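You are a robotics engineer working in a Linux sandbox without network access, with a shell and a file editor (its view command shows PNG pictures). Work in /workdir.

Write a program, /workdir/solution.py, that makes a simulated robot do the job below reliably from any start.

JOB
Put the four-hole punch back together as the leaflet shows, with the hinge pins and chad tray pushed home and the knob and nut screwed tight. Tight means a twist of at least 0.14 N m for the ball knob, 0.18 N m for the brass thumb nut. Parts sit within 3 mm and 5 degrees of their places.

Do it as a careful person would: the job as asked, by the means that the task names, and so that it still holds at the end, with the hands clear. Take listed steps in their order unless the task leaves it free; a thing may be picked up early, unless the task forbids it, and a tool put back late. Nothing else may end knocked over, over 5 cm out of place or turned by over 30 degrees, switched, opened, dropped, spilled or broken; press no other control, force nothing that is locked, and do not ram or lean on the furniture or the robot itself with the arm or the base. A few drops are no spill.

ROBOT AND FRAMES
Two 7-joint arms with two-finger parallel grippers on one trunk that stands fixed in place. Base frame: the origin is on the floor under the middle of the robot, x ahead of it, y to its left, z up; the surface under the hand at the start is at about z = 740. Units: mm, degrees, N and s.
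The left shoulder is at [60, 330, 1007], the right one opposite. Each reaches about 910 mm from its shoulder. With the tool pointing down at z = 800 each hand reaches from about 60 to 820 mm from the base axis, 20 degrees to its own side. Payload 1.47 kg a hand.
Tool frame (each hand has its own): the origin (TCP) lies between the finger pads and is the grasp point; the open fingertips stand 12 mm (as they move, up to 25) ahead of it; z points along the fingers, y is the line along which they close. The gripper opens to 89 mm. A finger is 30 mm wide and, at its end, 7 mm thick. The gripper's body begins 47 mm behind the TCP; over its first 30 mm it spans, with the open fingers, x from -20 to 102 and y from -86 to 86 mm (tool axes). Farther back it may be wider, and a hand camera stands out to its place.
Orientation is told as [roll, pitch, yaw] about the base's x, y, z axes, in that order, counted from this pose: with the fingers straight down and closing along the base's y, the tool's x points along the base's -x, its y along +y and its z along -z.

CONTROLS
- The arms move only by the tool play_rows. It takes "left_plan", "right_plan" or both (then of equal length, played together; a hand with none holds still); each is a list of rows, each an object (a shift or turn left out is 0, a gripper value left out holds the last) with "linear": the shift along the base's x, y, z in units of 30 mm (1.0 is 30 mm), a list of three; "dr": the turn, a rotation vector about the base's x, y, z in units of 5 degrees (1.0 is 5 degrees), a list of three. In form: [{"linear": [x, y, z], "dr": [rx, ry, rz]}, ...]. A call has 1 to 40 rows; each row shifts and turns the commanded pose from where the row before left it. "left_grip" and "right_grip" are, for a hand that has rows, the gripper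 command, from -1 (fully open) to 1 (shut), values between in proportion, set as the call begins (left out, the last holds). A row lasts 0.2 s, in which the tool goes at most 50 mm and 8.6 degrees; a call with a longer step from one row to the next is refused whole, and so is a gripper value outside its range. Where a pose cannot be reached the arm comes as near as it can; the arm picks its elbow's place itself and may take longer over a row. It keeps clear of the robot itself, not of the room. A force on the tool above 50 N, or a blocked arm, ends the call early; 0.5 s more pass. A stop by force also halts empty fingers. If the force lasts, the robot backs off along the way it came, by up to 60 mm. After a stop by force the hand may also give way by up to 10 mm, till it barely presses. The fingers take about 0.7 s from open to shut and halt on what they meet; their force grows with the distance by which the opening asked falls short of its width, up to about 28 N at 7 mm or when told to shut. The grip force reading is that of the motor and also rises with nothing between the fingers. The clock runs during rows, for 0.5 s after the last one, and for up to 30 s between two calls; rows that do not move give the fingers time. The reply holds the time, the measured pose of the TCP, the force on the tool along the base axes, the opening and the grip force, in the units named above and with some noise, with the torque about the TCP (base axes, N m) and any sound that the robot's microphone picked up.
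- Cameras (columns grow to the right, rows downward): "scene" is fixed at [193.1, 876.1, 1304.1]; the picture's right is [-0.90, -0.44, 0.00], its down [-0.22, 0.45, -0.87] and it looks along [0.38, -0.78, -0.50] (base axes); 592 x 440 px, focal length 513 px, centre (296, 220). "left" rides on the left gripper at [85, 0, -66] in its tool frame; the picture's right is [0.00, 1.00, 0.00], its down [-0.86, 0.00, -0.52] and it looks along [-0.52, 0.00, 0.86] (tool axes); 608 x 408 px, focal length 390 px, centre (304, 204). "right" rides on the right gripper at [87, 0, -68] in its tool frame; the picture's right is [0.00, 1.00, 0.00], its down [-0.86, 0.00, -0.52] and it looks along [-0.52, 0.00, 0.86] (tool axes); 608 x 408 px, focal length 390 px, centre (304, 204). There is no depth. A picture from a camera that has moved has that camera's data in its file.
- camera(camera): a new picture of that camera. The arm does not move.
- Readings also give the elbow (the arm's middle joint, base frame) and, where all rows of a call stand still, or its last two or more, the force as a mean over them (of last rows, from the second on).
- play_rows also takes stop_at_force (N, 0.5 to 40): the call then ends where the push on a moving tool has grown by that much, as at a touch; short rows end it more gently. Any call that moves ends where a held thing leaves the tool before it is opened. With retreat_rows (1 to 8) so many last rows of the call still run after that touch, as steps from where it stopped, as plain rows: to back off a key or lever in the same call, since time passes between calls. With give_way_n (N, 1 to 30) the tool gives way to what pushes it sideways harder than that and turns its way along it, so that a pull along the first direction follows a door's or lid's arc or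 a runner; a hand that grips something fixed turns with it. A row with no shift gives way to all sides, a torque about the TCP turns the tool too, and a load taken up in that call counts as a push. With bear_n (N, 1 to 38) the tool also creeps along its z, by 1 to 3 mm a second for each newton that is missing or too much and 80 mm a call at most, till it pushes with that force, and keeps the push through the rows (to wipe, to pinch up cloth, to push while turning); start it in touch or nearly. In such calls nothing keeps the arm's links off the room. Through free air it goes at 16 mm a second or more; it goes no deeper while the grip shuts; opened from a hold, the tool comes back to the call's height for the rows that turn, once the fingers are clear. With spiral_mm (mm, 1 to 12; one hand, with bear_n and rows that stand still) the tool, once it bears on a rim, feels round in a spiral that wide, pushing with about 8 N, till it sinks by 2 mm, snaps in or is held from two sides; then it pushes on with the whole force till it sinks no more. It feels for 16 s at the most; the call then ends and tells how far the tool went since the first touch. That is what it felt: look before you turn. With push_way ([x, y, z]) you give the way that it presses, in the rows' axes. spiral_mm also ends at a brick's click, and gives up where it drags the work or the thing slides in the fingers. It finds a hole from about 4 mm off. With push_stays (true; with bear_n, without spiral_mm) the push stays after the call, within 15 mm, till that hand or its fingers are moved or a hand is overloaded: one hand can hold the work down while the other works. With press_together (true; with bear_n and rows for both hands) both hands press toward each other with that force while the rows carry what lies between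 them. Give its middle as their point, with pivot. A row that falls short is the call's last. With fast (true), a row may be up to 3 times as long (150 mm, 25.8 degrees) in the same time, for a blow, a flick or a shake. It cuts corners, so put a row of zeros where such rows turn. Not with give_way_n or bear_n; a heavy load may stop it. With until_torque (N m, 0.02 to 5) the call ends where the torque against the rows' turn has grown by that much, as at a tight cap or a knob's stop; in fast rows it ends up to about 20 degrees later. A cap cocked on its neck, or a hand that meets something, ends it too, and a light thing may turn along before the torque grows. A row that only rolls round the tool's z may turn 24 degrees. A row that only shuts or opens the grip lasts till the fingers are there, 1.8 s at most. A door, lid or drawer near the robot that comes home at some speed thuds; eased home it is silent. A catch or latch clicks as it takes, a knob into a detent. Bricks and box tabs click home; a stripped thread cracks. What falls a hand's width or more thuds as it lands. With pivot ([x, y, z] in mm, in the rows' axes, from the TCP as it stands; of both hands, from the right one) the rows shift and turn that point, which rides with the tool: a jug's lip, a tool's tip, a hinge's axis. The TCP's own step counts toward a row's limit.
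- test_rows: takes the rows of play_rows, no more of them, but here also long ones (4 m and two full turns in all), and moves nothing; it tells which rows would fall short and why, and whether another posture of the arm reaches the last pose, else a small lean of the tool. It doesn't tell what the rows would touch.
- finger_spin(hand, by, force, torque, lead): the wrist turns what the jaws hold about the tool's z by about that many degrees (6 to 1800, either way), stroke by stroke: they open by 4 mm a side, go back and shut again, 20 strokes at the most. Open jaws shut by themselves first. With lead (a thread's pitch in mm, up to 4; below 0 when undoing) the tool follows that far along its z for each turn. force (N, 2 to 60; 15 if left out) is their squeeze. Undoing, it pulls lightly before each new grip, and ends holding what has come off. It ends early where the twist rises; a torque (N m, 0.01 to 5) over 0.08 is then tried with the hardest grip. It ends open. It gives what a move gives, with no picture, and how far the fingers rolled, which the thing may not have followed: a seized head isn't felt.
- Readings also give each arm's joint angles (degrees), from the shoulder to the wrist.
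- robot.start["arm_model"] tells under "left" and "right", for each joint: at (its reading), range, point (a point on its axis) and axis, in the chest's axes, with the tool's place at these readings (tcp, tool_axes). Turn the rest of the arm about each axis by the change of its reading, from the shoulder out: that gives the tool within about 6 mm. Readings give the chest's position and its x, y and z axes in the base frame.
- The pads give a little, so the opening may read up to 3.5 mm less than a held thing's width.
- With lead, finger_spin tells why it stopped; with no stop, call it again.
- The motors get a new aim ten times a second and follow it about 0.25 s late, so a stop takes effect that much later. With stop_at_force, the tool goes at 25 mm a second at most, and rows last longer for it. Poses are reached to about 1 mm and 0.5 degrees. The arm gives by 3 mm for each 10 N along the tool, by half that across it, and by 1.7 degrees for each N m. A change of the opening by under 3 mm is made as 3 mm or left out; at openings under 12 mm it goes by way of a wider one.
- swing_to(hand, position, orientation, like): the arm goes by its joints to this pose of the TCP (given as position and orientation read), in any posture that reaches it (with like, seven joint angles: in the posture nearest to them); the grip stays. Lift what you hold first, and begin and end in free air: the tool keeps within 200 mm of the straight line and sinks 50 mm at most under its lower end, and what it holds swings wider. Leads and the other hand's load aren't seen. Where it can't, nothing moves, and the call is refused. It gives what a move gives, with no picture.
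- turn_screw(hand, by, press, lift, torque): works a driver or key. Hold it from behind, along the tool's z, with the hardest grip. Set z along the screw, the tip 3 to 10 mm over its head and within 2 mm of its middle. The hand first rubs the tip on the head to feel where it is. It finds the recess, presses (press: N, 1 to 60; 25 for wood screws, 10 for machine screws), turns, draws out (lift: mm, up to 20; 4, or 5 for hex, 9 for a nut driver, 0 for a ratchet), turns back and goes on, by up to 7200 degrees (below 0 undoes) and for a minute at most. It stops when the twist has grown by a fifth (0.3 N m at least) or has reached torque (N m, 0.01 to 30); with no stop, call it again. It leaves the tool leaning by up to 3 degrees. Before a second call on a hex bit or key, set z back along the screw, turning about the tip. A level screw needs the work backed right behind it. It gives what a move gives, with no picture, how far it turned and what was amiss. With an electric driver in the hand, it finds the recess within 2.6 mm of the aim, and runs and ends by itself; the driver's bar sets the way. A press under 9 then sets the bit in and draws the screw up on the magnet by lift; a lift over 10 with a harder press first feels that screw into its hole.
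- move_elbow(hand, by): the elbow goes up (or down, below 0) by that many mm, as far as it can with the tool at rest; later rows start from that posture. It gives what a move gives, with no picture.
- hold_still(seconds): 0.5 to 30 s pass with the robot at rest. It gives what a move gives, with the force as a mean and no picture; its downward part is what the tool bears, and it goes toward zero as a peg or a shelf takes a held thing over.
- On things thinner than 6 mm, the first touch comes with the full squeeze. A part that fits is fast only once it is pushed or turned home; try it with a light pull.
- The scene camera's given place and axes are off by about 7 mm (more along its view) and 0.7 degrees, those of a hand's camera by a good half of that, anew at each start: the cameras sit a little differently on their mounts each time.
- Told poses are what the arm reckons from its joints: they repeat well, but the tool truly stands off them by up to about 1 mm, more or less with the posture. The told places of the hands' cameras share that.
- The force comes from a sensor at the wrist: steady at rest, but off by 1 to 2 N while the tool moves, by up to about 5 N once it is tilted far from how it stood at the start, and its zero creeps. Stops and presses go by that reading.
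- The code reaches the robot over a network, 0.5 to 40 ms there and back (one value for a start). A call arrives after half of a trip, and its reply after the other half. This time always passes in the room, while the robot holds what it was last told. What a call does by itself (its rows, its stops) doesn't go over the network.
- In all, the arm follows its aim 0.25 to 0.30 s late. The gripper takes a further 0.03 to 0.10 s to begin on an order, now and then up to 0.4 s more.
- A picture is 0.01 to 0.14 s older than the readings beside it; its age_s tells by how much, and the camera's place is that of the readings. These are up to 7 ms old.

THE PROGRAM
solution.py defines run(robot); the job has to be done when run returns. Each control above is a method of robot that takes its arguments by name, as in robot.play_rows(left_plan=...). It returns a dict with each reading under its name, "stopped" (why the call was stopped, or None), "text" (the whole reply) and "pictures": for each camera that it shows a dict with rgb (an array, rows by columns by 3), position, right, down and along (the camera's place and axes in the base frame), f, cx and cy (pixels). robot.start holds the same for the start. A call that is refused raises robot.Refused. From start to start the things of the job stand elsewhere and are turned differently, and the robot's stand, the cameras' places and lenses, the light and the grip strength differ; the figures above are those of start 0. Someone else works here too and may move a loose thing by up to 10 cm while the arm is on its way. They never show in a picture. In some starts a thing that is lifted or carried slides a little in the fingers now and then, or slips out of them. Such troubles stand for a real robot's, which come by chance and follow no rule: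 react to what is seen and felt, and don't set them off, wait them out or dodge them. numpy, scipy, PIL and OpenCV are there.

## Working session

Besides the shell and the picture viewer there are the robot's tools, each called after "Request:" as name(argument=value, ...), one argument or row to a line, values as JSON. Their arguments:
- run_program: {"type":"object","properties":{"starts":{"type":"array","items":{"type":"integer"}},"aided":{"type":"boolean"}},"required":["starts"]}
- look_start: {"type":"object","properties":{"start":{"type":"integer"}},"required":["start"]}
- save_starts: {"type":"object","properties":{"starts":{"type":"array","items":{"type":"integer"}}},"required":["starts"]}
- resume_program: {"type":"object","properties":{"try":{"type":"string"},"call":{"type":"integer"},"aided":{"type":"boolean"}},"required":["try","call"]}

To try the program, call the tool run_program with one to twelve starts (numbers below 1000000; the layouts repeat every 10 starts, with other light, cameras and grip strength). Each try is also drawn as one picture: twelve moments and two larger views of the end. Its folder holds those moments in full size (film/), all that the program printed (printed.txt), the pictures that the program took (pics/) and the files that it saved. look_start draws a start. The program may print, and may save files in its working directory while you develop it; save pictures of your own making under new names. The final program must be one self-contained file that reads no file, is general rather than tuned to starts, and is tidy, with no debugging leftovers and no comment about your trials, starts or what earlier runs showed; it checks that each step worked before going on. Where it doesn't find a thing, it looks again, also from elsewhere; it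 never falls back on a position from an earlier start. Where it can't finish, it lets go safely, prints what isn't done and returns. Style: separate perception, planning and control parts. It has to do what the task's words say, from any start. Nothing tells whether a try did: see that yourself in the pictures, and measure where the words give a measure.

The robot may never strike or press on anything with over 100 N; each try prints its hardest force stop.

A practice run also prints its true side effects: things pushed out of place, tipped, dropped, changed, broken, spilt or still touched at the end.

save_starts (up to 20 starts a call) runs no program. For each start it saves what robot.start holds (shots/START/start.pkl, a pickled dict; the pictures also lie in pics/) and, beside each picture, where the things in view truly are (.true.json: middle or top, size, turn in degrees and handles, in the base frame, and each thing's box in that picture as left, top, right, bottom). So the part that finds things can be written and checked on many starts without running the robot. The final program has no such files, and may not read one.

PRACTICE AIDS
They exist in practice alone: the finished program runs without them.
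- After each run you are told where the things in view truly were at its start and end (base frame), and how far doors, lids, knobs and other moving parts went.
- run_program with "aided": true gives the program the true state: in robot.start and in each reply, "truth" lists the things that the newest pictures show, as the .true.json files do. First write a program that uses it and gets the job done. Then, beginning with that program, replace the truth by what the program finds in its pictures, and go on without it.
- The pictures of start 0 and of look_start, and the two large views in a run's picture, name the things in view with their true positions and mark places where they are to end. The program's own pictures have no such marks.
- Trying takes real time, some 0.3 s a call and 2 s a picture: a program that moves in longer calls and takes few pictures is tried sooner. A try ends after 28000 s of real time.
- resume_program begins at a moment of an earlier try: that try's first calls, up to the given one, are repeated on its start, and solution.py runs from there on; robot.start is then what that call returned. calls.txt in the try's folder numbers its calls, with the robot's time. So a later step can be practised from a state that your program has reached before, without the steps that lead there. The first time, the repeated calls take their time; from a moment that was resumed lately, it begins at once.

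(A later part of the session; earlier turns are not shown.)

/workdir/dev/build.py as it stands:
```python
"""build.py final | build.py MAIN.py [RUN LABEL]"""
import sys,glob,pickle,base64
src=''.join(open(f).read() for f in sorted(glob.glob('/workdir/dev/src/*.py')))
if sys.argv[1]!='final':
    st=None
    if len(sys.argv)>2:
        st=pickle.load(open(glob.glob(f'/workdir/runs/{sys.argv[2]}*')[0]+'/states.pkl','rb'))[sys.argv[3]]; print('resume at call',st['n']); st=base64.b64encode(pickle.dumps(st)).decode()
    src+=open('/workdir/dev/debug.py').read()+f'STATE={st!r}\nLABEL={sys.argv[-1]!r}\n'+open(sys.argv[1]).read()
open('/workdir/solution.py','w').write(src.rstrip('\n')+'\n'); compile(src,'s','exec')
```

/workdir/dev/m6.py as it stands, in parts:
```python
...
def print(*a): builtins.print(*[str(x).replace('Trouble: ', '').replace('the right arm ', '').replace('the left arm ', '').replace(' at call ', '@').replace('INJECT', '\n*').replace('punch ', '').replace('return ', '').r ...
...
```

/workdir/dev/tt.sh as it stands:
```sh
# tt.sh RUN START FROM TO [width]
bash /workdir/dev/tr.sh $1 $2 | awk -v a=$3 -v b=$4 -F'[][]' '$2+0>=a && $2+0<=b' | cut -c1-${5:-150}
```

View /workdir/pics/m.png

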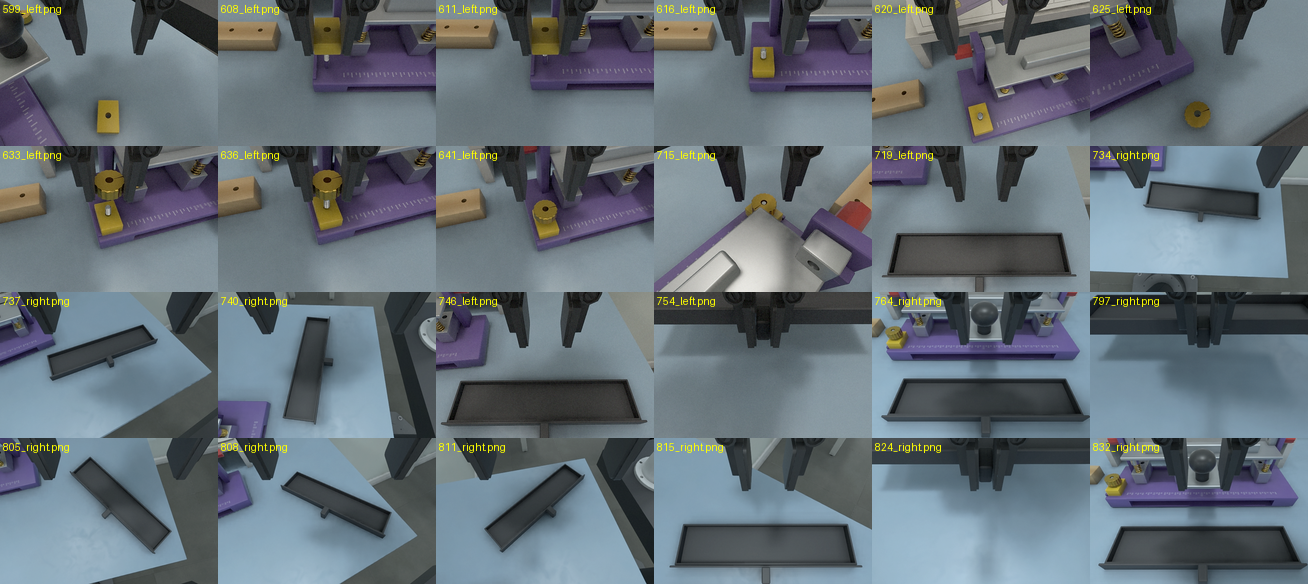

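```bash
cd /workdir; grep -n "def start_tray" -A32 solution.py; grep -n "def insert" -A32 solution.py; grep -n "^UP_AND_DOWN\|^SIDE_TO_SIDE\|^DOORSTEP\|^TRAY_LEFT_OUT\|^ROUND_ABOUT" -A1 solution.py; grep -n "def feel" -A25 solution.py; python dev/mont.py -c 2 -r -g 0.7 runs/041_start163/pics/{764,832}_right.png
```

```text
2605:    def start_tray(self, seat):
2606-        """Lays the tray before the bed, takes it anew, and leads it in corner first."""
2607-        doorstep = self.planner.doorstep(seat)
2608-        self.set_down(self.pick(*self.line_up(TRAY, doorstep)), doorstep.pose, TRAY.rests[0])
2609-        goal = self.planner.goal_of(seat)
2610-        arm, way = self.pick(*self.line_up(TRAY, goal)), -unit(goal.back)
2611-        level = arm.load.pose[2, 3] + SLOT_FLOOR + 0.4
2612-        mouth = self.scene.pose_of(seat) @ frame(-seat.depth)
2613-        mouth[2, 3] = level
2614-
2615-        def tool(depth, skew):
2616-            return (mouth @ frame(seat.depth + depth, yaw=skew) @ frame(-seat.depth)
2617-                    @ inverse(arm.held))
2618-
2619-        arm.move(tool(-DOORSTEP, 0))
2620-        arm.way_out = arm.aim
2621-        for depth, skew, reach, offsets in ((3, 3, 10, UP_AND_DOWN), (16, 3, 9, SIDE_TO_SIDE),
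2622-                                            (seat.depth - TRAY_LEFT_OUT, 0, 8, SIDE_TO_SIDE)):
2623-            if not self.insert(arm, tool(depth, skew), way, reach, offsets, 3, overshoot=0):
2624-                raise Trouble(f"the {seat.name} does not go in")
2625-            mouth = shifted(mouth, np.cross(way, np.cross(
2626-                arm.aim[:3, 3] - tool(depth, skew)[:3, 3], way)))
2627-        self.scene.put_in(self.let_go(arm), seat, TRAY_LEFT_OUT)
2628-        arm.way_out = shifted(arm.aim, -30 * way)
2629-        self.withdraw(arm)
2630-
2631-    def push(self, seat, way, force, aside=0):
2632-        """Pushes a fitted part with shut fingers.
2633-
2634-        Gives the arm, or None if neither can get there, and how far from home the part stopped.
2635-        """
2636-        way, (butt, tilts) = self.scene.bed.pose[:3, :3] @ way, BUTTS[seat.kind]
2637-        point = carry(self.scene.pose_of(seat) @ frame(y=aside), butt)
2536:    def insert(self, arm, tool, way, depth, offsets, force, overshoot=12.0):
2537-        """Leads the load along the way till the tool is at that pose; tells if it got there.
2538-
2539-        Where it is blocked, it backs off and tries again, to the side to which it was
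2540-        pushed or else at the next offset.
2541-        """
2542-        sides = np.array([np.cross(way, tool[:3, 1]), tool[:3, 1]])
2543-        offsets = list(np.array(offsets) @ sides)
2544-        offset, short, free = offsets.pop(0), depth, None
2545-        for _ in range(len(offsets) + 4):
2546-            arm.move(shifted(tool, offset - (short + 3) * way))
2547-            free = arm.force if free is None else free
2548-            arm.feel(shifted(tool, offset + overshoot * way), force, 1.4)
2549-            short = (tool[:3, 3] - arm.pose[:3, 3]) @ way
2550-            push = sides @ (arm.force - free) @ sides
2551-            if short < (2.5 if arm.load.kind in (SPRING, LEVER, STOP, TRAY) else 3.5):
2552-                return True
2553-            if np.linalg.norm(push) > 1 and overshoot:
2554-                offset = offset + 0.8 * unit(push)
2555-            elif offsets:
2556-                offset = offsets.pop(0)
2557-            else:
2558-                break
2559-        return False
2560-
2561-    def looks_fitted(self, arm, seat, proud=0.0, least=0.3):
2562-        """Whether the part is seen in its seat, from where the hand is or from elsewhere."""
2563-        def views():
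2564-            yield arm.look()
2565-            for yaw in (10, 60):
2566-                yield from self.look_at(arm, middle, 220, arm.reach.side * yaw, 0)
2567-
2568-        middle = self.scene.fitted(seat.name).centre
1520:DOORSTEP = 52.0  # from the bed to where the tray can be set down clear of the knob
1521:TRAY_LEFT_OUT = 36.0  # the knob is in the hand's way from there on, unless it only pushes
1522-RUN_UP = TRAY_LEFT_OUT + 12  # how far from home a push begins
--
2410:ROUND_ABOUT = ([(0, 0), (1.2, 0), (-1.2, 0)], [(0, 0), (0, 1.2), (0, -1.2)], [(2.4, 0), (-2.4, 0)])
2411:UP_AND_DOWN = [(z, 0) for z in (0, 0.5, -0.5, 1, -1, 0.25, -0.25, 1.5, -1.5, 2, -2)]
2412:SIDE_TO_SIDE = [(0, y) for y in (0, 1.2, -1.2, 2.4, -2.4)]
2413-
2077:    def feel(self, goal, force, stride):
2078-        """Goes toward the goal till something pushes back with that force; tells if it did."""
2079-        rows, way = self.rows([goal], stride), unit(goal[:3, 3] - self.aim[:3, 3])
2080-        for start in range(0, len(rows), 40):
2081-            stopped = self.play(rows[start:start + 40], stop_at_force=force)["stopped"]
2082-            if stopped and "as much as was asked" not in stopped:
2083-                self.give_up(stopped, goal)
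2084-            if stopped:
2085-                self.aim = shifted(goal, way * ((self.pose[:3, 3] - goal[:3, 3]) @ way))
2086-                return True
2087-        self.note_aim(goal)
2088-        return False
2089-
2090-    def reach_for(self, tool):
2091-        """Brings the open fingers round a part, with care."""
2092-        if self.feel(tool, 5, 5):
2093-            self.setbacks.append(tool)
2094-            raise Trouble(f"the {self.name} hand met something")
2095-
2096-    def roll(self, angle, opening, step=22.0, **options):
2097-        """Sets the opening and rolls the hand; tells how far, and if the torque stopped it."""
2098-        angle = np.clip(angle, -38 * step, 38 * step)
2099-        count = int(abs(angle) / step) + 1
2100-        row = {"dr": (self.aim[:3, 2] * angle / count / 5).tolist()}
2101-        stopped = self.play([{}] + [row] * count, **self.grip(opening), **options)["stopped"]
2102-        if stopped and "torque grew" not in stopped:
```

View /workdir/pics/m.png

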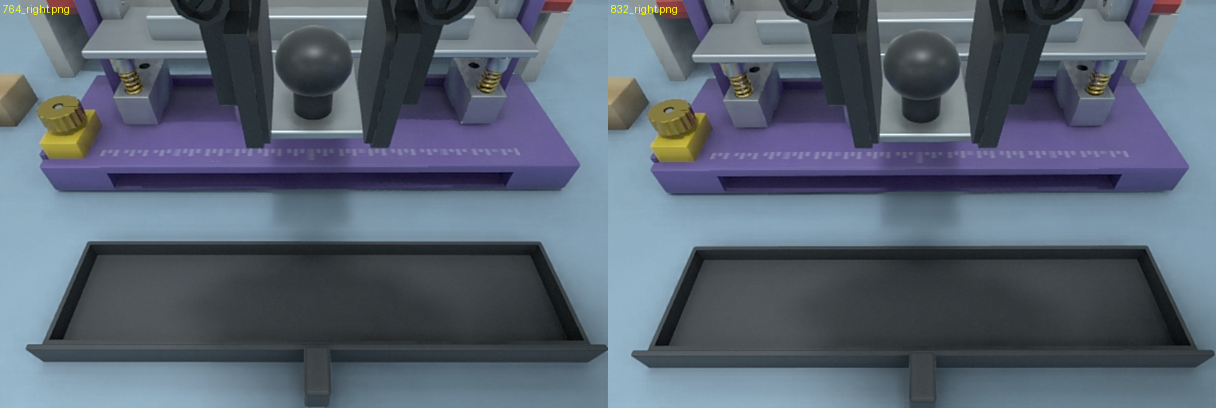

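```bash
cd /workdir; ls runs/041_start162/pics/*.png | wc -l; ls runs/041_start162/pics/*.png | sed -n "62,157p" > /tmp/l.txt; python dev/mont.py -c 12 -s 0.2 -r -g 0.7 $(cat /tmp/l.txt)
```

```text
142
```

View /workdir/pics/m.png

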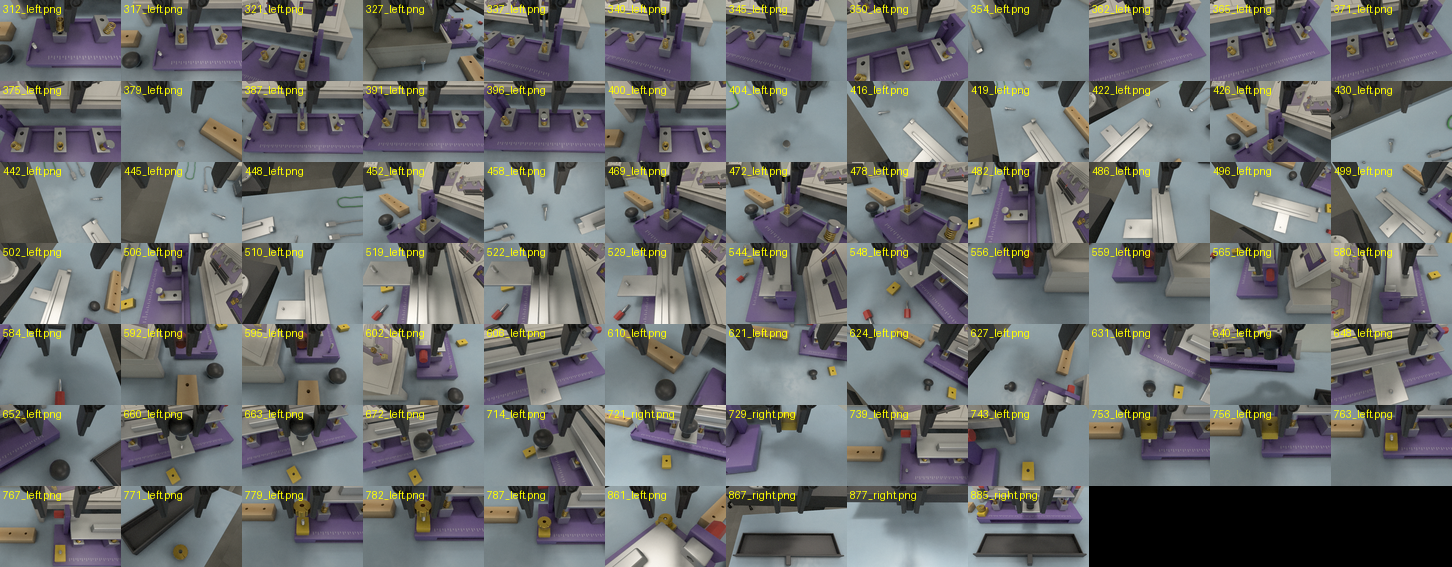

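```bash
cd /workdir/dev; python build.py final; cd ..; awk 'length>100' solution.py | head; md5sum solution.py; cp solution.py /tmp/sol_v12.py
```

```text
1a49f68324386dd0fee9f1132e9e2195  solution.py
```

Request:
run_program(
  starts=[165,166,167,168,169],
)

```text
start 165: the program ran to its end; ended at 1298 s after 728 calls; force stops 0; side effects: none; picture: runs/042_start165/film.png
truly, at the start (base frame, mm): punch bed middle [520.0, 134.0, 786.0], turned -91.0 degrees; punch head middle [599.0, -111.0, 746.0], turned 97.0 degrees; return spring middle [641.0, 484.0, 744.0], turned -10.0 degrees; punch pin middle [449.0, 578.0, 757.0], turned -62.0 degrees; punch head middle [487.0, -105.0, 746.0], turned 9.0 degrees; return spring middle [662.0, 399.0, 744.0], turned 122.0 degrees; punch pin middle [441.0, 452.0, 757.0], turned -54.0 degrees; punch head middle [593.0, -281.0, 746.0], turned 13.0 degrees; return spring middle [483.0, 596.0, 744.0], turned -59.0 degrees; punch pin middle [504.0, 638.0, 757.0], turned -5.0 degrees; punch head middle [607.0, -186.0, 746.0], turned -36.0 degrees; return spring middle [228.0, 267.0, 744.0], turned -37.0 degrees; punch pin middle [599.0, 504.0, 757.0], turned -160.0 degrees; punch lever plate middle [345.0, 407.0, 745.0], turned -85.0 degrees; hinge pin middle [329.0, 79.0, 741.0], turned -20.0 degrees; hinge pin middle [273.0, 118.0, 741.0], turned 11.0 degrees
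truly, at the end (base frame, mm): punch bed middle [520.0, 134.0, 786.0], turned -91.0 degrees; punch head middle [530.0, 174.0, 772.0], turned -89.0 degrees; punch pin middle [514.0, 174.0, 788.0], turned -107.0 degrees; punch head middle [532.0, 254.0, 772.0], turned -90.0 degrees; punch pin middle [515.0, 254.0, 788.0], turned -84.0 degrees; punch head middle [528.0, 14.0, 772.0], turned -89.0 degrees; return spring middle [514.0, 173.0, 791.0], turned -109.0 degrees; punch head middle [529.0, 94.0, 772.0], turned -89.0 degrees; return spring middle [515.0, 254.0, 791.0], turned -21.0 degrees; punch lever plate middle [497.0, 134.0, 823.0], turned -91.0 degrees; hinge pin middle [558.0, 283.0, 826.0], turned -179.0 degrees; paper stop middle [491.0, 295.0, 766.0], turned 89.0 degrees; chad tray middle [483.0, 136.0, 749.0], turned -91.0 degrees; ball knob middle [447.0, 135.0, 836.0], turned -106.0 degrees; brass thumb nut middle [491.0, 295.0, 781.0], turned 8.0 degrees; pin block middle [530.0, 447.0, 746.0], turned -87.0 degrees
Trouble: the punch head does not lie as it did.
The punch is assembled.

start 166: the program ran to its end; ended at 1258 s after 735 calls; force stops 0; side effects: none; picture: runs/042_start166/film.png
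truly, at the start (base frame, mm): punch bed middle [549.0, 173.0, 802.0], turned -86.0 degrees; punch head middle [443.0, 56.0, 762.0], turned -109.0 degrees; return spring middle [524.0, 587.0, 760.0], turned -92.0 degrees; punch pin middle [440.0, 259.0, 773.0], turned 108.0 degrees; punch head middle [531.0, -136.0, 762.0], turned 109.0 degrees; return spring middle [637.0, 428.0, 760.0], turned 22.0 degrees; punch pin middle [485.0, 411.0, 773.0], turned 75.0 degrees; punch head middle [582.0, -205.0, 762.0], turned 91.0 degrees; return spring middle [469.0, 489.0, 760.0], turned 112.0 degrees; punch pin middle [562.0, 596.0, 773.0], turned -3.0 degrees; punch head middle [753.0, -115.0, 762.0], turned 19.0 degrees; return spring middle [428.0, 118.0, 760.0], turned -160.0 degrees; punch pin middle [387.0, 144.0, 773.0], turned -63.0 degrees; punch lever plate middle [358.0, 422.0, 761.0], turned -85.0 degrees; hinge pin middle [324.0, 219.0, 757.0], turned -26.0 degrees; hinge pin middle [336.0, 94.0, 757.0], turned -3.0 degrees
truly, at the end (base frame, mm): punch bed middle [549.0, 173.0, 802.0], turned -86.0 degrees; punch head middle [550.0, 293.0, 789.0], turned -86.0 degrees; return spring middle [546.0, 132.0, 807.0], turned -148.0 degrees; punch head middle [556.0, 213.0, 789.0], turned -85.0 degrees; return spring middle [552.0, 52.0, 807.0], turned -62.0 degrees; punch pin middle [545.0, 132.0, 804.0], turned 34.0 degrees; punch head middle [562.0, 134.0, 789.0], turned -85.0 degrees; punch pin middle [551.0, 52.0, 804.0], turned -59.0 degrees; punch head middle [568.0, 53.0, 789.0], turned -84.0 degrees; punch lever plate middle [526.0, 171.0, 839.0], turned -86.0 degrees; hinge pin middle [596.0, 27.0, 843.0], turned 9.0 degrees; paper stop middle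 [506.0, 330.0, 782.0], turned 94.0 degrees; chad tray middle [512.0, 170.0, 765.0], turned -86.0 degrees; ball knob middle [476.0, 167.0, 852.0], turned -119.0 degrees; brass thumb nut middle [505.0, 330.0, 797.0], turned 103.0 degrees; pin block middle [567.0, 476.0, 762.0], turned -87.0 degrees
Trouble: the ball knob does not lie as it did.
The punch is assembled.

start 167: the program ran to its end; ended at 1538 s after 847 calls; force stops 0; side effects: none; picture: runs/042_start167/film.png
truly, at the start (base frame, mm): punch bed middle [551.0, -154.0, 787.0], turned -91.0 degrees; punch head middle [260.0, -312.0, 747.0], turned -176.0 degrees; return spring middle [619.0, 276.0, 745.0], turned -102.0 degrees; punch pin middle [520.0, 202.0, 758.0], turned 61.0 degrees; punch head middle [535.0, -599.0, 747.0], turned -29.0 degrees; return spring middle [720.0, 73.0, 745.0], turned -48.0 degrees; punch pin middle [431.0, -115.0, 758.0], turned -128.0 degrees; punch head middle [572.0, -412.0, 747.0], turned -92.0 degrees; return spring middle [639.0, 77.0, 745.0], turned 162.0 degrees; punch pin middle [463.0, -48.0, 758.0], turned -109.0 degrees; punch head middle [455.0, -482.0, 747.0], turned 69.0 degrees; return spring middle [700.0, 214.0, 745.0], turned 79.0 degrees; punch pin middle [537.0, 342.0, 758.0], turned 58.0 degrees; punch lever plate middle [350.0, 102.0, 746.0], turned -91.0 degrees; hinge pin middle [355.0, -196.0, 742.0], turned -15.0 degrees; hinge pin middle [277.0, -145.0, 742.0], turned 6.0 degrees
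truly, at the end (base frame, mm): punch bed middle [551.0, -154.0, 787.0], turned -91.0 degrees; punch head middle [562.0, -115.0, 773.0], turned -90.0 degrees; return spring middle [547.0, -34.0, 792.0], turned -133.0 degrees; punch pin middle [547.0, -34.0, 789.0], turned 45.0 degrees; punch head middle [564.0, -35.0, 773.0], turned -91.0 degrees; return spring middle [542.0, -273.0, 792.0], turned 9.0 degrees; punch pin middle [542.0, -274.0, 789.0], turned -158.0 degrees; punch head middle [561.0, -195.0, 773.0], turned -91.0 degrees; return spring middle [545.0, -115.0, 792.0], turned -108.0 degrees; punch head middle [559.0, -274.0, 773.0], turned -92.0 degrees; punch pin middle [546.0, -115.0, 789.0], turned 27.0 degrees; punch lever plate middle [528.0, -154.0, 824.0], turned -91.0 degrees; hinge pin middle [584.0, -304.0, 827.0], turned -170.0 degrees; hinge pin middle [590.0, -6.0, 827.0], turned -172.0 degrees; paper stop middle [523.0, 7.0, 767.0], turned -91.0 degrees; chad tray middle [515.0, -153.0, 750.0], turned -91.0 degrees
Trouble: the punch head does not lie as it did.
Trouble: the left hinge pin does not go in.
The punch is assembled.

start 168: the program ran to its end; ended at 1932 s after 1043 calls; force stops 0; side effects: none; picture: runs/042_start168/film.png
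truly, at the start (base frame, mm): punch bed middle [603.0, 36.0, 786.0], turned -87.0 degrees; punch head middle [606.0, -294.0, 747.0], turned 57.0 degrees; return spring middle [382.0, 449.0, 745.0], turned -177.0 degrees; punch pin middle [608.0, 521.0, 758.0], turned -24.0 degrees; punch head middle [729.0, -274.0, 747.0], turned 116.0 degrees; return spring middle [563.0, 289.0, 745.0], turned 114.0 degrees; punch pin middle [685.0, 272.0, 739.0], turned -170.0 degrees; punch head middle [486.0, -261.0, 747.0], turned 63.0 degrees; return spring middle [693.0, 358.0, 745.0], turned 102.0 degrees; punch pin middle [609.0, 446.0, 758.0], turned -51.0 degrees; punch head middle [515.0, -373.0, 747.0], turned -71.0 degrees; return spring middle [548.0, 356.0, 745.0], turned -126.0 degrees; punch pin middle [535.0, 520.0, 758.0], turned -20.0 degrees; punch lever plate middle [397.0, 261.0, 745.0], turned -109.0 degrees; hinge pin middle [401.0, 23.0, 742.0], turned 32.0 degrees; hinge pin middle [469.0, -164.0, 742.0], turned 40.0 degrees
truly, at the end (base frame, mm): punch bed middle [603.0, 36.0, 786.0], turned -87.0 degrees; punch head middle [615.0, -4.0, 773.0], turned -86.0 degrees; return spring middle [591.0, 155.0, 791.0], turned 158.0 degrees; punch head middle [619.0, -83.0, 773.0], turned -86.0 degrees; punch pin middle [591.0, 155.0, 788.0], turned 171.0 degrees; punch head middle [611.0, 76.0, 773.0], turned -87.0 degrees; punch head middle [608.0, 157.0, 773.0], turned -87.0 degrees; return spring middle [595.0, 75.0, 791.0], turned -155.0 degrees; punch pin middle [595.0, 75.0, 788.0], turned -66.0 degrees; punch lever plate middle [580.0, 36.0, 823.0], turned -87.0 degrees; hinge pin middle [632.0, 187.0, 827.0], turned 4.0 degrees; paper stop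 middle [565.0, 195.0, 767.0], turned -87.0 degrees; chad tray middle [566.0, 36.0, 750.0], turned -87.0 degrees; ball knob middle [530.0, 34.0, 836.0], turned -101.0 degrees; brass thumb nut middle [565.0, 195.0, 781.0], turned 83.0 degrees; grey printer plug middle [445.0, 629.0, 739.0], turned -177.0 degrees
Trouble: the right arm stopped in row 21 (right hand): the held thing left the tool; the commanded pose is now the measured one.
Trouble: the fingers missed the punch pin.
Trouble: the fingers missed the punch pin.
Trouble: the left arm stopped in row 4 (left hand): the held thing left the tool; the commanded pose is now the measured one.
Trouble: the thumb nut does not lie as it did.
Trouble: the chad tray does not go in.
The punch is assembled.

start 169: the program ran to its end; ended at 1234 s after 710 calls; force stops 0; side effects: none; picture: runs/042_start169/film.png
truly, at the start (base frame, mm): punch bed middle [590.0, -96.0, 786.0], turned -95.0 degrees; punch head middle [543.0, -326.0, 746.0], turned 4.0 degrees; return spring middle [493.0, 354.0, 744.0], turned -103.0 degrees; punch pin middle [722.0, 220.0, 757.0], turned -146.0 degrees; punch head middle [529.0, -440.0, 746.0], turned 130.0 degrees; return spring middle [515.0, -17.0, 744.0], turned -82.0 degrees; punch pin middle [794.0, 268.0, 757.0], turned -101.0 degrees; punch head middle [498.0, -516.0, 746.0], turned 31.0 degrees; return spring middle [717.0, 396.0, 744.0], turned -82.0 degrees; punch pin middle [714.0, 154.0, 757.0], turned -140.0 degrees; punch head middle [661.0, -438.0, 746.0], turned 162.0 degrees; return spring middle [534.0, 118.0, 744.0], turned 68.0 degrees; punch pin middle [725.0, 362.0, 757.0], turned -174.0 degrees; punch lever plate middle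 [440.0, 176.0, 745.0], turned -95.0 degrees; hinge pin middle [364.0, -1.0, 741.0], turned -34.0 degrees; hinge pin middle [469.0, -18.0, 741.0], turned 14.0 degrees
truly, at the end (base frame, mm): punch bed middle [590.0, -96.0, 786.0], turned -95.0 degrees; punch head middle [611.0, 23.0, 773.0], turned -95.0 degrees; return spring middle [595.0, 24.0, 791.0], turned -123.0 degrees; punch pin middle [587.0, -56.0, 788.0], turned -166.0 degrees; punch head middle [604.0, -57.0, 773.0], turned -95.0 degrees; punch pin middle [573.0, -215.0, 788.0], turned -136.0 degrees; punch head middle [597.0, -137.0, 773.0], turned -94.0 degrees; return spring middle [573.0, -214.0, 791.0], turned 170.0 degrees; punch head middle [590.0, -216.0, 773.0], turned -95.0 degrees; punch pin middle [594.0, 24.0, 788.0], turned 165.0 degrees; punch lever plate middle [568.0, -93.0, 823.0], turned -95.0 degrees; hinge pin middle [639.0, 50.0, 827.0], turned -3.0 degrees; hinge pin middle [613.0, -248.0, 827.0], turned 0.0 degrees; paper stop middle [574.0, 67.0, 766.0], turned 85.0 degrees; chad tray middle [554.0, -93.0, 749.0], turned -95.0 degrees; ball knob middle [518.0, -89.0, 836.0], turned 15.0 degrees
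The punch is assembled.
```

```bash
cd /workdir; cat > dev/chk.py <<'E'
import sys,re,numpy as np
for line in sys.stdin:
    it=[(m[1].strip(),np.array(eval(m[2])),float(m[3])) for m in re.finditer(r'([a-z ]+) middle (\[.*?\]), turned (\S+) deg',line)]
    if not it: continue
    _,b,a=it[0]; a=np.radians(a+90); R=np.array([[np.cos(a),np.sin(a),0],[-np.sin(a),np.cos(a),0],[0,0,1]])
    print(line[:4],'; '.join(f"{n.split()[-1]} {np.round(R@(p-b)).astype(int).tolist()}" for n,p,t in sorted(it[1:],key=lambda x:x[0])))
E
python dev/chk.py <<'E'
165: punch bed middle [520.0, 134.0, 786.0], turned -91.0 degrees; punch head middle [530.0, 174.0, 772.0], turned -89.0 degrees; punch pin middle [514.0, 174.0, 788.0], turned -107.0 degrees; return spring middle [514.0, 173.0, 791.0], turned -109.0 degrees; punch lever plate middle [497.0, 134.0, 823.0], turned -91.0 degrees; hinge pin middle [558.0, 283.0, 826.0], turned -179.0 degrees; paper stop middle [491.0, 295.0, 766.0], turned 89.0 degrees; chad tray middle [483.0, 136.0, 749.0], turned -91.0 degrees; ball knob middle [447.0, 135.0, 836.0], turned -106.0 degrees; brass thumb nut middle [491.0, 295.0, 781.0], turned 8.0 degrees
166: punch bed middle [549.0, 173.0, 802.0], turned -86.0 degrees; punch head middle [550.0, 293.0, 789.0], turned -86.0 degrees; return spring middle [546.0, 132.0, 807.0], turned -148.0 degrees;punch pin middle [545.0, 132.0, 804.0], turned 34.0 degrees; punch lever plate middle [526.0, 171.0, 839.0], turned -86.0 degrees; hinge pin middle [596.0, 27.0, 843.0], turned 9.0 degrees; paper stop middle [506.0, 330.0, 782.0], turned 94.0 degrees; chad tray middle [512.0, 170.0, 765.0], turned -86.0 degrees; ball knob middle [476.0, 167.0, 852.0], turned -119.0 degrees; brass thumb nut middle [505.0, 330.0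, 797.0], turned 103.0 degrees
167: punch bed middle [551.0, -154.0, 787.0], turned -91.0 degrees; punch head middle [562.0, -115.0, 773.0], turned -90.0 degrees; return spring middle [547.0, -34.0, 792.0], turned -133.0 degrees; punch pin middle [547.0, -34.0, 789.0], turned 45.0 degrees; punch lever plate middle [528.0, -154.0, 824.0], turned -91.0 degrees; hinge pin middle [584.0, -304.0, 827.0], turned -170.0 degrees; hinge pin middle [590.0, -6.0, 827.0], turned -172.0 degrees; paper stop middle [523.0, 7.0, 767.0], turned -91.0 degrees; chad tray middle [515.0, -153.0, 750.0], turned -91.0 degrees
168: punch bed middle [603.0, 36.0, 786.0], turned -87.0 degrees; punch head middle [615.0, -4.0, 773.0], turned -86.0 degrees; return spring middle [591.0, 155.0, 791.0], turned 158.0 degrees; punch pin middle [591.0, 155.0, 788.0], turned 171.0 degrees; punch lever plate middle [580.0, 36.0, 823.0], turned -87.0 degrees; hinge pin middle [632.0, 187.0, 827.0], turned 4.0 degrees; paper stop middle [565.0, 195.0, 767.0], turned -87.0 degrees; chad tray middle [566.0, 36.0, 750.0], turned -87.0 degrees; ball knob middle [530.0, 34.0, 836.0], turned -101.0 degrees; brass thumb nut middle [565.0, 195.0, 781.0], turned 83.0 degrees
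169: punch bed middle [590.0, -96.0, 786.0], turned -95.0 degrees; punch head middle [611.0, 23.0, 773.0], turned -95.0 degrees; return spring middle [595.0, 24.0, 791.0], turned -123.0 degrees; punch pin middle [587.0, -56.0, 788.0], turned -166.0 degrees; punch lever plate middle [568.0, -93.0, 823.0], turned -95.0 degrees; hinge pin middle [639.0, 50.0, 827.0], turned -3.0 degrees; hinge pin middle [613.0, -248.0, 827.0], turned 0.0 degrees; paper stop middle [574.0, 67.0, 766.0], turned 85.0 degrees; chad tray middle [554.0, -93.0, 749.0], turned -95.0 degrees; ball knob middle [518.0, -89.0, 836.0], turned 15.0 degrees
E
python dev/mont.py -c 3 -s 0.75 -g 0.7 runs/042_start16?/film/11_*.png
```

```text
165: knob [-73, 0, 50]; nut [-32, 160, -5]; tray [-37, 1, -37]; pin [35, 150, 40]; stop [-32, 160, -20]; head [9, 40, -14]; plate [-23, 0, 37]; pin [-7, 40, 2]; spring [-7, 39, 5]
166: knob [-73, -1, 50]; nut [-33, 160, -5]; tray [-37, 0, -37]; pin [37, -149, 41]; stop [-32, 160, -20]; head [9, 120, -13]; plate [-23, 0, 37]; pin [-7, -41, 2]; spring [-6, -41, 5]
167: tray [-36, 0, -37]; pin [36, -149, 40]; pin [36, 149, 40]; stop [-31, 160, -20]; head [10, 39, -14]; plate [-23, 0, 37]; pin [-6, 120, 2]; spring [-6, 120, 5]
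168: knob [-73, 2, 50]; nut [-30, 161, -5]; tray [-37, 2, -36]; pin [37, 149, 41]; stop [-30, 161, -19]; head [10, -41, -13]; plate [-23, 1, 37]; pin [-6, 119, 2]; spring [-6, 119, 5]
169: knob [-72, 1, 50]; tray [-36, 0, -37]; pin [36, 150, 41]; pin [36, -149, 41]; stop [-30, 161, -20]; head [11, 120, -13]; plate [-22, 1, 37]; pin [-6, 40, 2]; spring [-5, 120, 5]
```

View /workdir/pics/m.png

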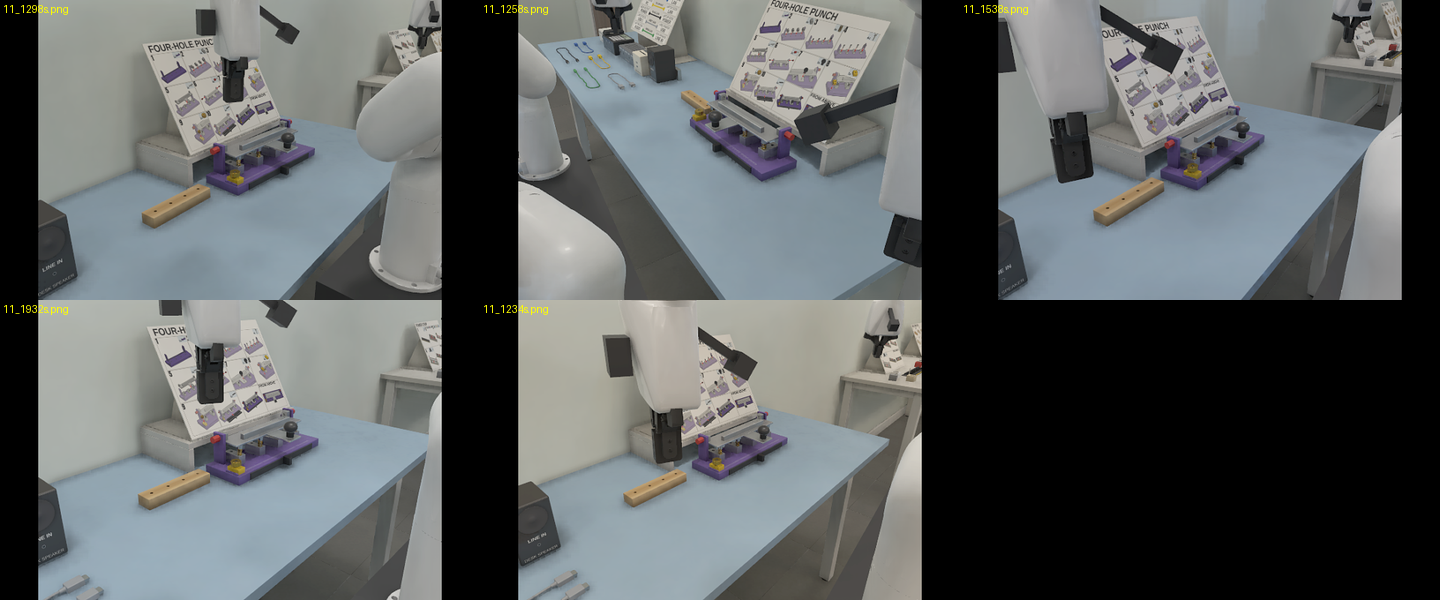

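```bash
cd /workdir/dev; python build.py m1.py; cat m1.py; cat ts.sh
```

```text
def main(job):
    try:
        if not STATE: job.persist(job.explore)
        elif LABEL.startswith('recover'): job.recover()
        job.assemble()
    finally:
        job.stand_down(); print('left', [s.name for s in job.left_to_do()][:1])
    mark('end')
sh /workdir/dev/tt.sh $1 $2 $3 $4 400 | sed 's/ j \[.*el [0-9.]*//; s/{row \([0-9]*\) ([a-z]* hand): touch.}/T\1/' | cut -c1-${5:-130}
```

Request:
run_program(
  starts=[163,167,168],
  aided=true,
)

```text
start 163: the program ran to its end; ended at 1406 s after 800 calls; force stops 0; side effects: none; picture: runs/043_start163/film.png
truly, at the start (base frame, mm): punch bed middle [555.0, 28.0, 801.0], turned -91.0 degrees; punch head middle [454.0, -278.0, 761.0], turned 134.0 degrees; return spring middle [521.0, 514.0, 759.0], turned -148.0 degrees; punch pin middle [681.0, 476.0, 772.0], turned -63.0 degrees; punch head middle [658.0, -274.0, 761.0], turned -32.0 degrees; return spring middle [494.0, 345.0, 759.0], turned -86.0 degrees; punch pin middle [464.0, 309.0, 772.0], turned 49.0 degrees; punch head middle [367.0, -1.0, 761.0], turned 162.0 degrees; return spring middle [704.0, 352.0, 759.0], turned 89.0 degrees; punch pin middle [728.0, 432.0, 772.0], turned 12.0 degrees; punch head middle [555.0, -381.0, 761.0], turned -58.0 degrees; return spring middle [552.0, 373.0, 759.0], turned -26.0 degrees; punch pin middle [497.0, 403.0, 772.0], turned 119.0 degrees; punch lever plate middle [343.0, 324.0, 760.0], turned -81.0 degrees; hinge pin middle [392.0, 79.0, 756.0], turned 7.0 degrees; hinge pin middle [338.0, 132.0, 756.0], turned 8.0 degrees
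truly, at the end (base frame, mm): punch bed middle [555.0, 28.0, 801.0], turned -91.0 degrees; punch head middle [565.0, 68.0, 787.0], turned -91.0 degrees; punch head middle [564.0, -12.0, 787.0], turned -91.0 degrees; punch pin middle [550.0, 148.0, 803.0], turned 32.0 degrees; punch head middle [567.0, 148.0, 787.0], turned -90.0 degrees; punch head middle [563.0, -92.0, 787.0], turned -91.0 degrees; punch lever plate middle [532.0, 29.0, 838.0], turned -91.0 degrees; hinge pin middle [593.0, 177.0, 841.0], turned -179.0 degrees; paper stop middle [526.0, 189.0, 781.0], turned 89.0 degrees; chad tray middle [518.0, 29.0, 764.0], turned -91.0 degrees; ball knob middle [481.0, 29.0, 850.0], turned -87.0 degrees; brass thumb nut middle [526.0, 189.0, 796.0], turned -92.0 degrees; grey printer plug middle [443.0, 664.0, 754.0], turned 178.0 degrees; grey printer plug middle [487.0, 663.0, 754.0], turned 178.0 degrees; pin block middle [599.0, 355.0, 761.0], turned -92.0 degrees; desk speaker middle [617.0, 661.0, 812.0], turned -92.0 degrees
Trouble: the chad tray does not go in.
 at call 724
left []

start 167: the program ran to its end; ended at 1504 s after 822 calls; force stops 0; side effects: none; picture: runs/043_start167/film.png
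truly, at the start (base frame, mm): punch bed middle [551.0, -154.0, 787.0], turned -91.0 degrees; punch head middle [260.0, -312.0, 747.0], turned -176.0 degrees; return spring middle [619.0, 276.0, 745.0], turned -102.0 degrees; punch pin middle [520.0, 202.0, 758.0], turned 61.0 degrees; punch head middle [535.0, -599.0, 747.0], turned -29.0 degrees; return spring middle [720.0, 73.0, 745.0], turned -48.0 degrees; punch pin middle [431.0, -115.0, 758.0], turned -128.0 degrees; punch head middle [572.0, -412.0, 747.0], turned -92.0 degrees; return spring middle [639.0, 77.0, 745.0], turned 162.0 degrees; punch pin middle [463.0, -48.0, 758.0], turned -109.0 degrees; punch head middle [455.0, -482.0, 747.0], turned 69.0 degrees; return spring middle [700.0, 214.0, 745.0], turned 79.0 degrees; punch pin middle [537.0, 342.0, 758.0], turned 58.0 degrees; punch lever plate middle [350.0, 102.0, 746.0], turned -91.0 degrees; hinge pin middle [355.0, -196.0, 742.0], turned -15.0 degrees; hinge pin middle [277.0, -145.0, 742.0], turned 6.0 degrees
truly, at the end (base frame, mm): punch bed middle [551.0, -154.0, 787.0], turned -91.0 degrees; punch head middle [562.0, -114.0, 773.0], turned -92.0 degrees; return spring middle [548.0, -34.0, 792.0], turned -132.0 degrees; punch pin middle [547.0, -35.0, 789.0], turned 45.0 degrees; punch head middle [564.0, -35.0, 773.0], turned -91.0 degrees; return spring middle [542.0, -275.0, 792.0], turned 9.0 degrees; punch pin middle [542.0, -274.0, 789.0], turned -159.0 degrees; punch head middle [561.0, -194.0, 773.0], turned -91.0 degrees; return spring middle [545.0, -114.0, 792.0], turned -110.0 degrees; punch head middle [559.0, -275.0, 773.0], turned -91.0 degrees; punch pin middle [546.0, -114.0, 789.0], turned 27.0 degrees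; punch lever plate middle [529.0, -154.0, 824.0], turned -91.0 degrees; hinge pin middle [584.0, -304.0, 827.0], turned -176.0 degrees; hinge pin middle [590.0, -6.0, 827.0], turned -172.0 degrees; paper stop middle [524.0, 7.0, 767.0], turned -91.0 degrees; chad tray middle [515.0, -153.0, 750.0], turned -91.0 degrees
Trouble: the left hinge pin does not go in.
 at call 515
left []

start 168: the program ran to its end; ended at 1492 s after 859 calls; force stops 0; side effects: big punch knob on the floor; picture: runs/043_start168/film.png
truly, at the start (base frame, mm): punch bed middle [603.0, 36.0, 786.0], turned -87.0 degrees; punch head middle [606.0, -294.0, 747.0], turned 57.0 degrees; return spring middle [382.0, 449.0, 745.0], turned -177.0 degrees; punch pin middle [608.0, 521.0, 758.0], turned -24.0 degrees; punch head middle [729.0, -274.0, 747.0], turned 116.0 degrees; return spring middle [563.0, 289.0, 745.0], turned 114.0 degrees; punch pin middle [685.0, 272.0, 739.0], turned -170.0 degrees; punch head middle [486.0, -261.0, 747.0], turned 63.0 degrees; return spring middle [693.0, 358.0, 745.0], turned 102.0 degrees; punch pin middle [609.0, 446.0, 758.0], turned -51.0 degrees; punch head middle [515.0, -373.0, 747.0], turned -71.0 degrees; return spring middle [548.0, 356.0, 745.0], turned -126.0 degrees; punch pin middle [535.0, 520.0, 758.0], turned -20.0 degrees; punch lever plate middle [397.0, 261.0, 745.0], turned -109.0 degrees; hinge pin middle [401.0, 23.0, 742.0], turned 32.0 degrees; hinge pin middle [469.0, -164.0, 742.0], turned 40.0 degrees
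truly, at the end (base frame, mm): punch bed middle [603.0, 36.0, 786.0], turned -87.0 degrees; punch head middle [612.0, 77.0, 773.0], turned -87.0 degrees; return spring middle [591.0, 156.0, 791.0], turned 153.0 degrees; punch pin middle [602.0, -85.0, 788.0], turned -66.0 degrees; punch head middle [619.0, -84.0, 773.0], turned -86.0 degrees; return spring middle [599.0, -5.0, 791.0], turned 89.0 degrees; punch pin middle [595.0, 76.0, 788.0], turned 119.0 degrees; punch head middle [608.0, 157.0, 773.0], turned -88.0 degrees; return spring middle [603.0, -85.0, 791.0], turned 58.0 degrees; punch pin middle [599.0, -5.0, 788.0], turned -91.0 degrees; punch head middle [615.0, -4.0, 773.0], turned -85.0 degrees; return spring middle [596.0, 76.0, 791.0], turned -156.0 degrees; punch pin middle [592.0, 156.0, 788.0], turned -32.0 degrees; punch lever plate middle [580.0, 35.0, 824.0], turned -87.0 degrees; hinge pin middle [632.0, 187.0, 827.0], turned 10.0 degrees; paper stop middle [482.0, 64.0, 741.0], turned -34.0 degrees
Trouble: the left arm stopped in row 16 (left hand): the held thing left the tool; the commanded pose is now the measured one.
 at call 329
Trouble: the lever plate does not go in.
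 at call 440
Trouble: the ball knob is not in its seat.
 at call 596
left ['ball knob']
me} is to be seen")
<run_path>.Lost: no loose ball knob is to be seen
```

```bash
cd /workdir/dev; sh ts.sh 043 168 562 598 170
```

```text
[562] shortfall left hinge pin [1. 0.59]
[562] ===== ball knob
[563] 943.5 l 1 {g: -0.17} [631.6,211.7,885.6] [-0.2,0.4,-87.1] F [-0.6,-0.2,0.9] w 51.5 0.0 
[565] 951.9 l 38 [583.9,21.1,885.5] [-0.1,0.1,-12.4] F [-0.3,0.0,0.9] w 51.5 0.1 
[566] pick ball knob [496.05 -74.05 754.02] left 1.2 [ 0. 0. -30.] [ 0. 0. -12.41] [ 0. 0. 40.48]
[567] 952.7 l 1 {g: -0.17} [583.9,21.1,885.5] [-0.1,0.1,-12.4] F [-0.3,-0.1,0.8] w 51.5 0.0 
[568] 954.0 move_e l 0 {'hand': 'left','by': 97.51} [584.4,21.2,886.2] [-0.1,0.1,-12.4] F [-0.6,-0.4,0.9] w 51.5 0.1 {'left hand out of reach,approached as far as the arm
[569] TEST eft hand would fall short: row 7,8 (row 7: joint 1 at its end (1 is at the shoulder); short by 14.0 mm and 2.0 degrees; another posture of the arm reaches the 
[570] 957.5 l 14 [555.9,72.8,1050.1] [-0.1,0.1,-12.4] F [-0.4,-0.3,0.7] w 51.5 0.0 
[571] 960.6 swing_ l 0 {'hand': 'left','position': [330.0,480.0,1050.0],'orientation': [0.0,0.0,60.0],'like': [60,-28,-30,122,-14,82,-143]} [329.8,480.3,1050.3] [-0.1,-0.
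[572] 965.4 l 20 [539.3,-99.8,829.3] [0.2,0.0,-29.8] F [-0.6,-0.3,1.0] w 51.5 0.0 
[573] confirms ball knob [0.87 0.42 0. 0. 0. 0. ] 0.69 True
[575] 967.1 l 5 [495.8,-74.0,803.8] [0.0,0.0,-30.3] F [-0.9,-0.5,0.5] w 51.5 0.0 
[576] 968.9 l 6 {5} [496.6,-73.8,773.6] [-0.2,0.1,-30.2] F [-0.4,-0.2,0.9] w 51.5 0.1 
[577] 970.0 l 1 {g: 1.0} [497.2,-73.3,773.8] [-0.2,0.1,-30.2] F [-0.4,-0.3,1.1] w 35.3 27.9 
[578] 971.2 l 3 [497.6,-73.6,799.4] [-0.2,0.0,-30.2] F [-0.4,-0.4,0.3] w 35.3 27.8 
[580] 975.1 l 16 [532.2,33.6,896.1] [0.1,0.2,-12.3] F [-0.4,0.1,0.8] w 35.3 27.7 
[581] held [ 0.04 -0.07 0.37] [-0.01 0.04 -0. ] 0.62
[583] 976.8 l 4 [530.7,33.0,883.8] [0.1,0.2,-12.4] F [-0.4,-0.1,0.6] w 35.3 28.1 
[584] held [ 0.02 -0.01 0.02] [-0.01 0.04 -0. ] 0.61
[584] refit [-1.36 3.85 3.07 0. 0. -0.12] 0.72
[584] insert [528.11 37.4 867.54] [ -0.02 0.05 -12.34]
[585] 978.1 l 2 [528.5,37.3,881.1] [0.1,0.2,-12.4] F [-0.4,-0.2,0.6] w 35.3 28.3 
[586] 981.2 l 19 {3.5} [528.0,36.8,869.3] [0.1,0.2,-12.4] F [-0.7,-0.2,2.0] w 35.3 27.6 T13
[587] 982.1 l 1 {g: 0.03} [527.9,37.1,868.9] [0.1,0.2,-12.4] F [-0.4,-0.2,0.7] w 42.8 0.1 
[588] 983.7 l 5 [528.0,36.8,909.0] [0.1,0.2,-12.4] F [-0.5,-0.2,0.7] w 42.8 0.2 {'heard': 'thud'}
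[589] shortfall ball knob [3. 0.11]
[589] NOT FITTED ball knob
[591] 985.7 l 6 [503.0,30.2,962.4] [-0.1,-0.1,15.1] F [-0.3,-0.2,0.5] w 42.8 0.0 
[592] 986.9 l 1 {g: -1.0} [503.1,30.2,962.3] [-0.1,-0.1,15.1] F [-0.2,-0.1,0.6] w 88.5 0.1 
[593] shortfall ball knob [19.5 0.06]
[593] NOT FITTED ball knob
[595] 989.3 l 8 [515.3,13.6,962.2] [0.0,-0.1,60.1] F [-0.5,0.0,0.7] w 88.5 0.0 
[596] shortfall ball knob [19.5 0.03]
[596] NOT FITTED ball knob
[596] TROUBLE
[596] ===== recover 596
[597] shortfall ball knob [19.5 0.04]
[597] NOT FITTED ball knob
```

```bash
cd /workdir/dev; sh ts.sh 043 163 690 724 150
```

```text
[690] 1221.4 l 6 [365.3,31.5,835.7] [0.1,10.0,-0.8] F [-0.7,0.1,0.5] w 19.9 0.1 
[690] pick chad tray [403.78 30.91 758.58] right 6.6 [ 0. -10. -0.9] [ 0. -10. -0.9] [-19.5 0. 36.6]
[691] 1224.3 r 1 {g: 0.38} [329.7,-479.6,1049.6] [-0.4,-0.2,-60.1] F [0.7,0.4,-0.1] w 28.0 0.0 
[693] 1227.7 l 13 [330.1,480.7,1050.3] [-0.1,0.3,60.3] F [-0.6,0.3,0.7] w 19.9 0.1 
[694] 1228.9 move_e r 0 {'hand': 'right','by': 42.33} [329.8,-479.5,1049.5] [-0.4,-0.1,-60.1] F [0.6,0.8,-0.1] w 28.0 0.1 
[696] 1232.8 r 16 [412.4,31.6,900.4] [-0.3,-10.2,-0.9] F [1.0,0.4,-0.1] w 28.0 0.1 
[697] confirms chad tray [ 0.85 -1.63 0. 0. 0. 0.06] 0.7 True
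[699] 1235.4 r 9 [358.9,30.0,809.7] [-0.3,-10.1,-1.0] F [1.1,0.5,-0.2] w 28.0 0.1 
[700] 1237.2 r 6 {5} [359.3,29.7,779.5] [-0.3,-10.1,-1.0] F [0.8,0.7,0.0] w 28.0 0.1 
[701] 1238.2 r 1 {g: 1.0} [359.4,29.7,779.6] [-0.3,-10.2,-0.9] F [1.1,0.7,0.3] w 11.9 28.4 
[702] 1239.1 r 2 [358.5,31.8,785.3] [-0.3,-10.1,-0.9] F [1.2,0.6,-0.7] w 11.9 27.9 
[702] insert [413.53 26.12 785.9 ] [ 0. -10.1 2.1]
[703] 1240.5 r 4 [401.0,26.2,786.0] [0.0,-10.4,2.0] F [1.2,0.6,0.1] w 11.9 27.6 
[704] 1242.7 r 10 {3} [407.8,26.3,786.0] [0.0,-10.4,1.9] F [0.8,0.9,-0.6] w 11.9 28.0 T9
[705] 1243.7 r 2 [405.0,25.9,786.1] [0.0,-10.4,2.0] F [1.3,0.7,0.0] w 11.9 27.5 
[706] 1245.3 r 7 {3} [408.4,27.0,785.8] [0.0,-10.3,1.7] F [0.0,0.3,-0.5] w 11.9 27.8 T6
[707] 1246.3 r 2 [405.8,26.4,785.8] [0.0,-10.5,2.0] F [2.2,0.7,2.2] w 11.9 28.0 
[708] 1247.7 r 6 {3} [407.4,27.0,785.8] [-0.2,-10.1,2.1] F [0.9,0.0,0.5] w 11.9 28.0 T4
[709] 1248.6 r 2 [404.5,26.7,786.3] [-0.3,-9.9,2.1] F [1.2,0.6,-0.7] w 11.9 27.8 
[710] 1250.5 r 7 {3} [408.4,26.7,786.1] [-0.2,-10.0,1.9] F [0.5,0.2,-0.1] w 11.9 27.1 T6
[711] 1251.4 r 2 [406.2,26.8,785.9] [-0.2,-10.0,2.1] F [1.8,0.7,1.2] w 11.9 27.6 
[712] 1252.6 r 6 {3} [407.6,26.8,785.9] [-0.2,-10.0,2.0] F [1.8,0.9,2.1] w 11.9 28.0 T4
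[713] 1253.6 r 2 [404.2,26.5,786.0] [-0.2,-9.9,2.1] F [1.2,1.1,0.5] w 11.9 28.0 
[714] 1255.1 r 7 {3} [408.1,26.7,786.0] [-0.2,-9.9,1.8] F [0.3,0.7,-0.6] w 11.9 27.8 T5
[715] 1256.1 r 2 [405.2,26.8,785.9] [-0.2,-10.0,2.1] F [1.7,1.1,2.0] w 11.9 28.1 
[716] 1257.4 r 7 {3} [406.1,26.4,786.0] [-0.2,-9.9,2.1] F [1.1,0.2,0.7] w 11.9 27.7 T4
[717] 1258.3 r 2 [402.7,26.6,786.5] [-0.2,-9.9,2.1] F [1.2,0.7,-1.1] w 11.9 28.0 
[718] 1260.3 r 8 {3} [408.7,26.4,785.9] [0.0,-10.0,1.8] F [-0.2,0.5,-1.1] w 11.9 27.8 T7
[719] 1261.2 r 2 [406.1,27.5,786.0] [0.1,-10.3,2.1] F [2.2,0.7,2.4] w 11.9 28.1 
[720] 1262.5 r 6 {3} [407.3,27.1,786.0] [0.1,-10.1,2.1] F [1.9,0.4,2.1] w 11.9 28.1 T4
[721] 1263.4 r 2 [403.4,24.7,785.9] [0.1,-10.0,2.1] F [0.6,0.5,0.8] w 11.9 27.8 
[722] 1265.5 r 8 {3} [408.8,25.8,786.5] [0.1,-10.0,1.8] F [0.5,1.0,-1.1] w 11.9 27.5 T8
[723] 1266.5 r 2 [406.9,27.5,785.9] [0.1,-10.1,2.3] F [1.6,0.6,3.0] w 11.9 28.1 
[724] 1267.7 r 6 {3} [407.0,27.3,785.9] [0.1,-10.1,2.3] F [1.9,0.5,2.2] w 11.9 28.3 T4
[724] TROUBLE
[724] ===== recover 724
```

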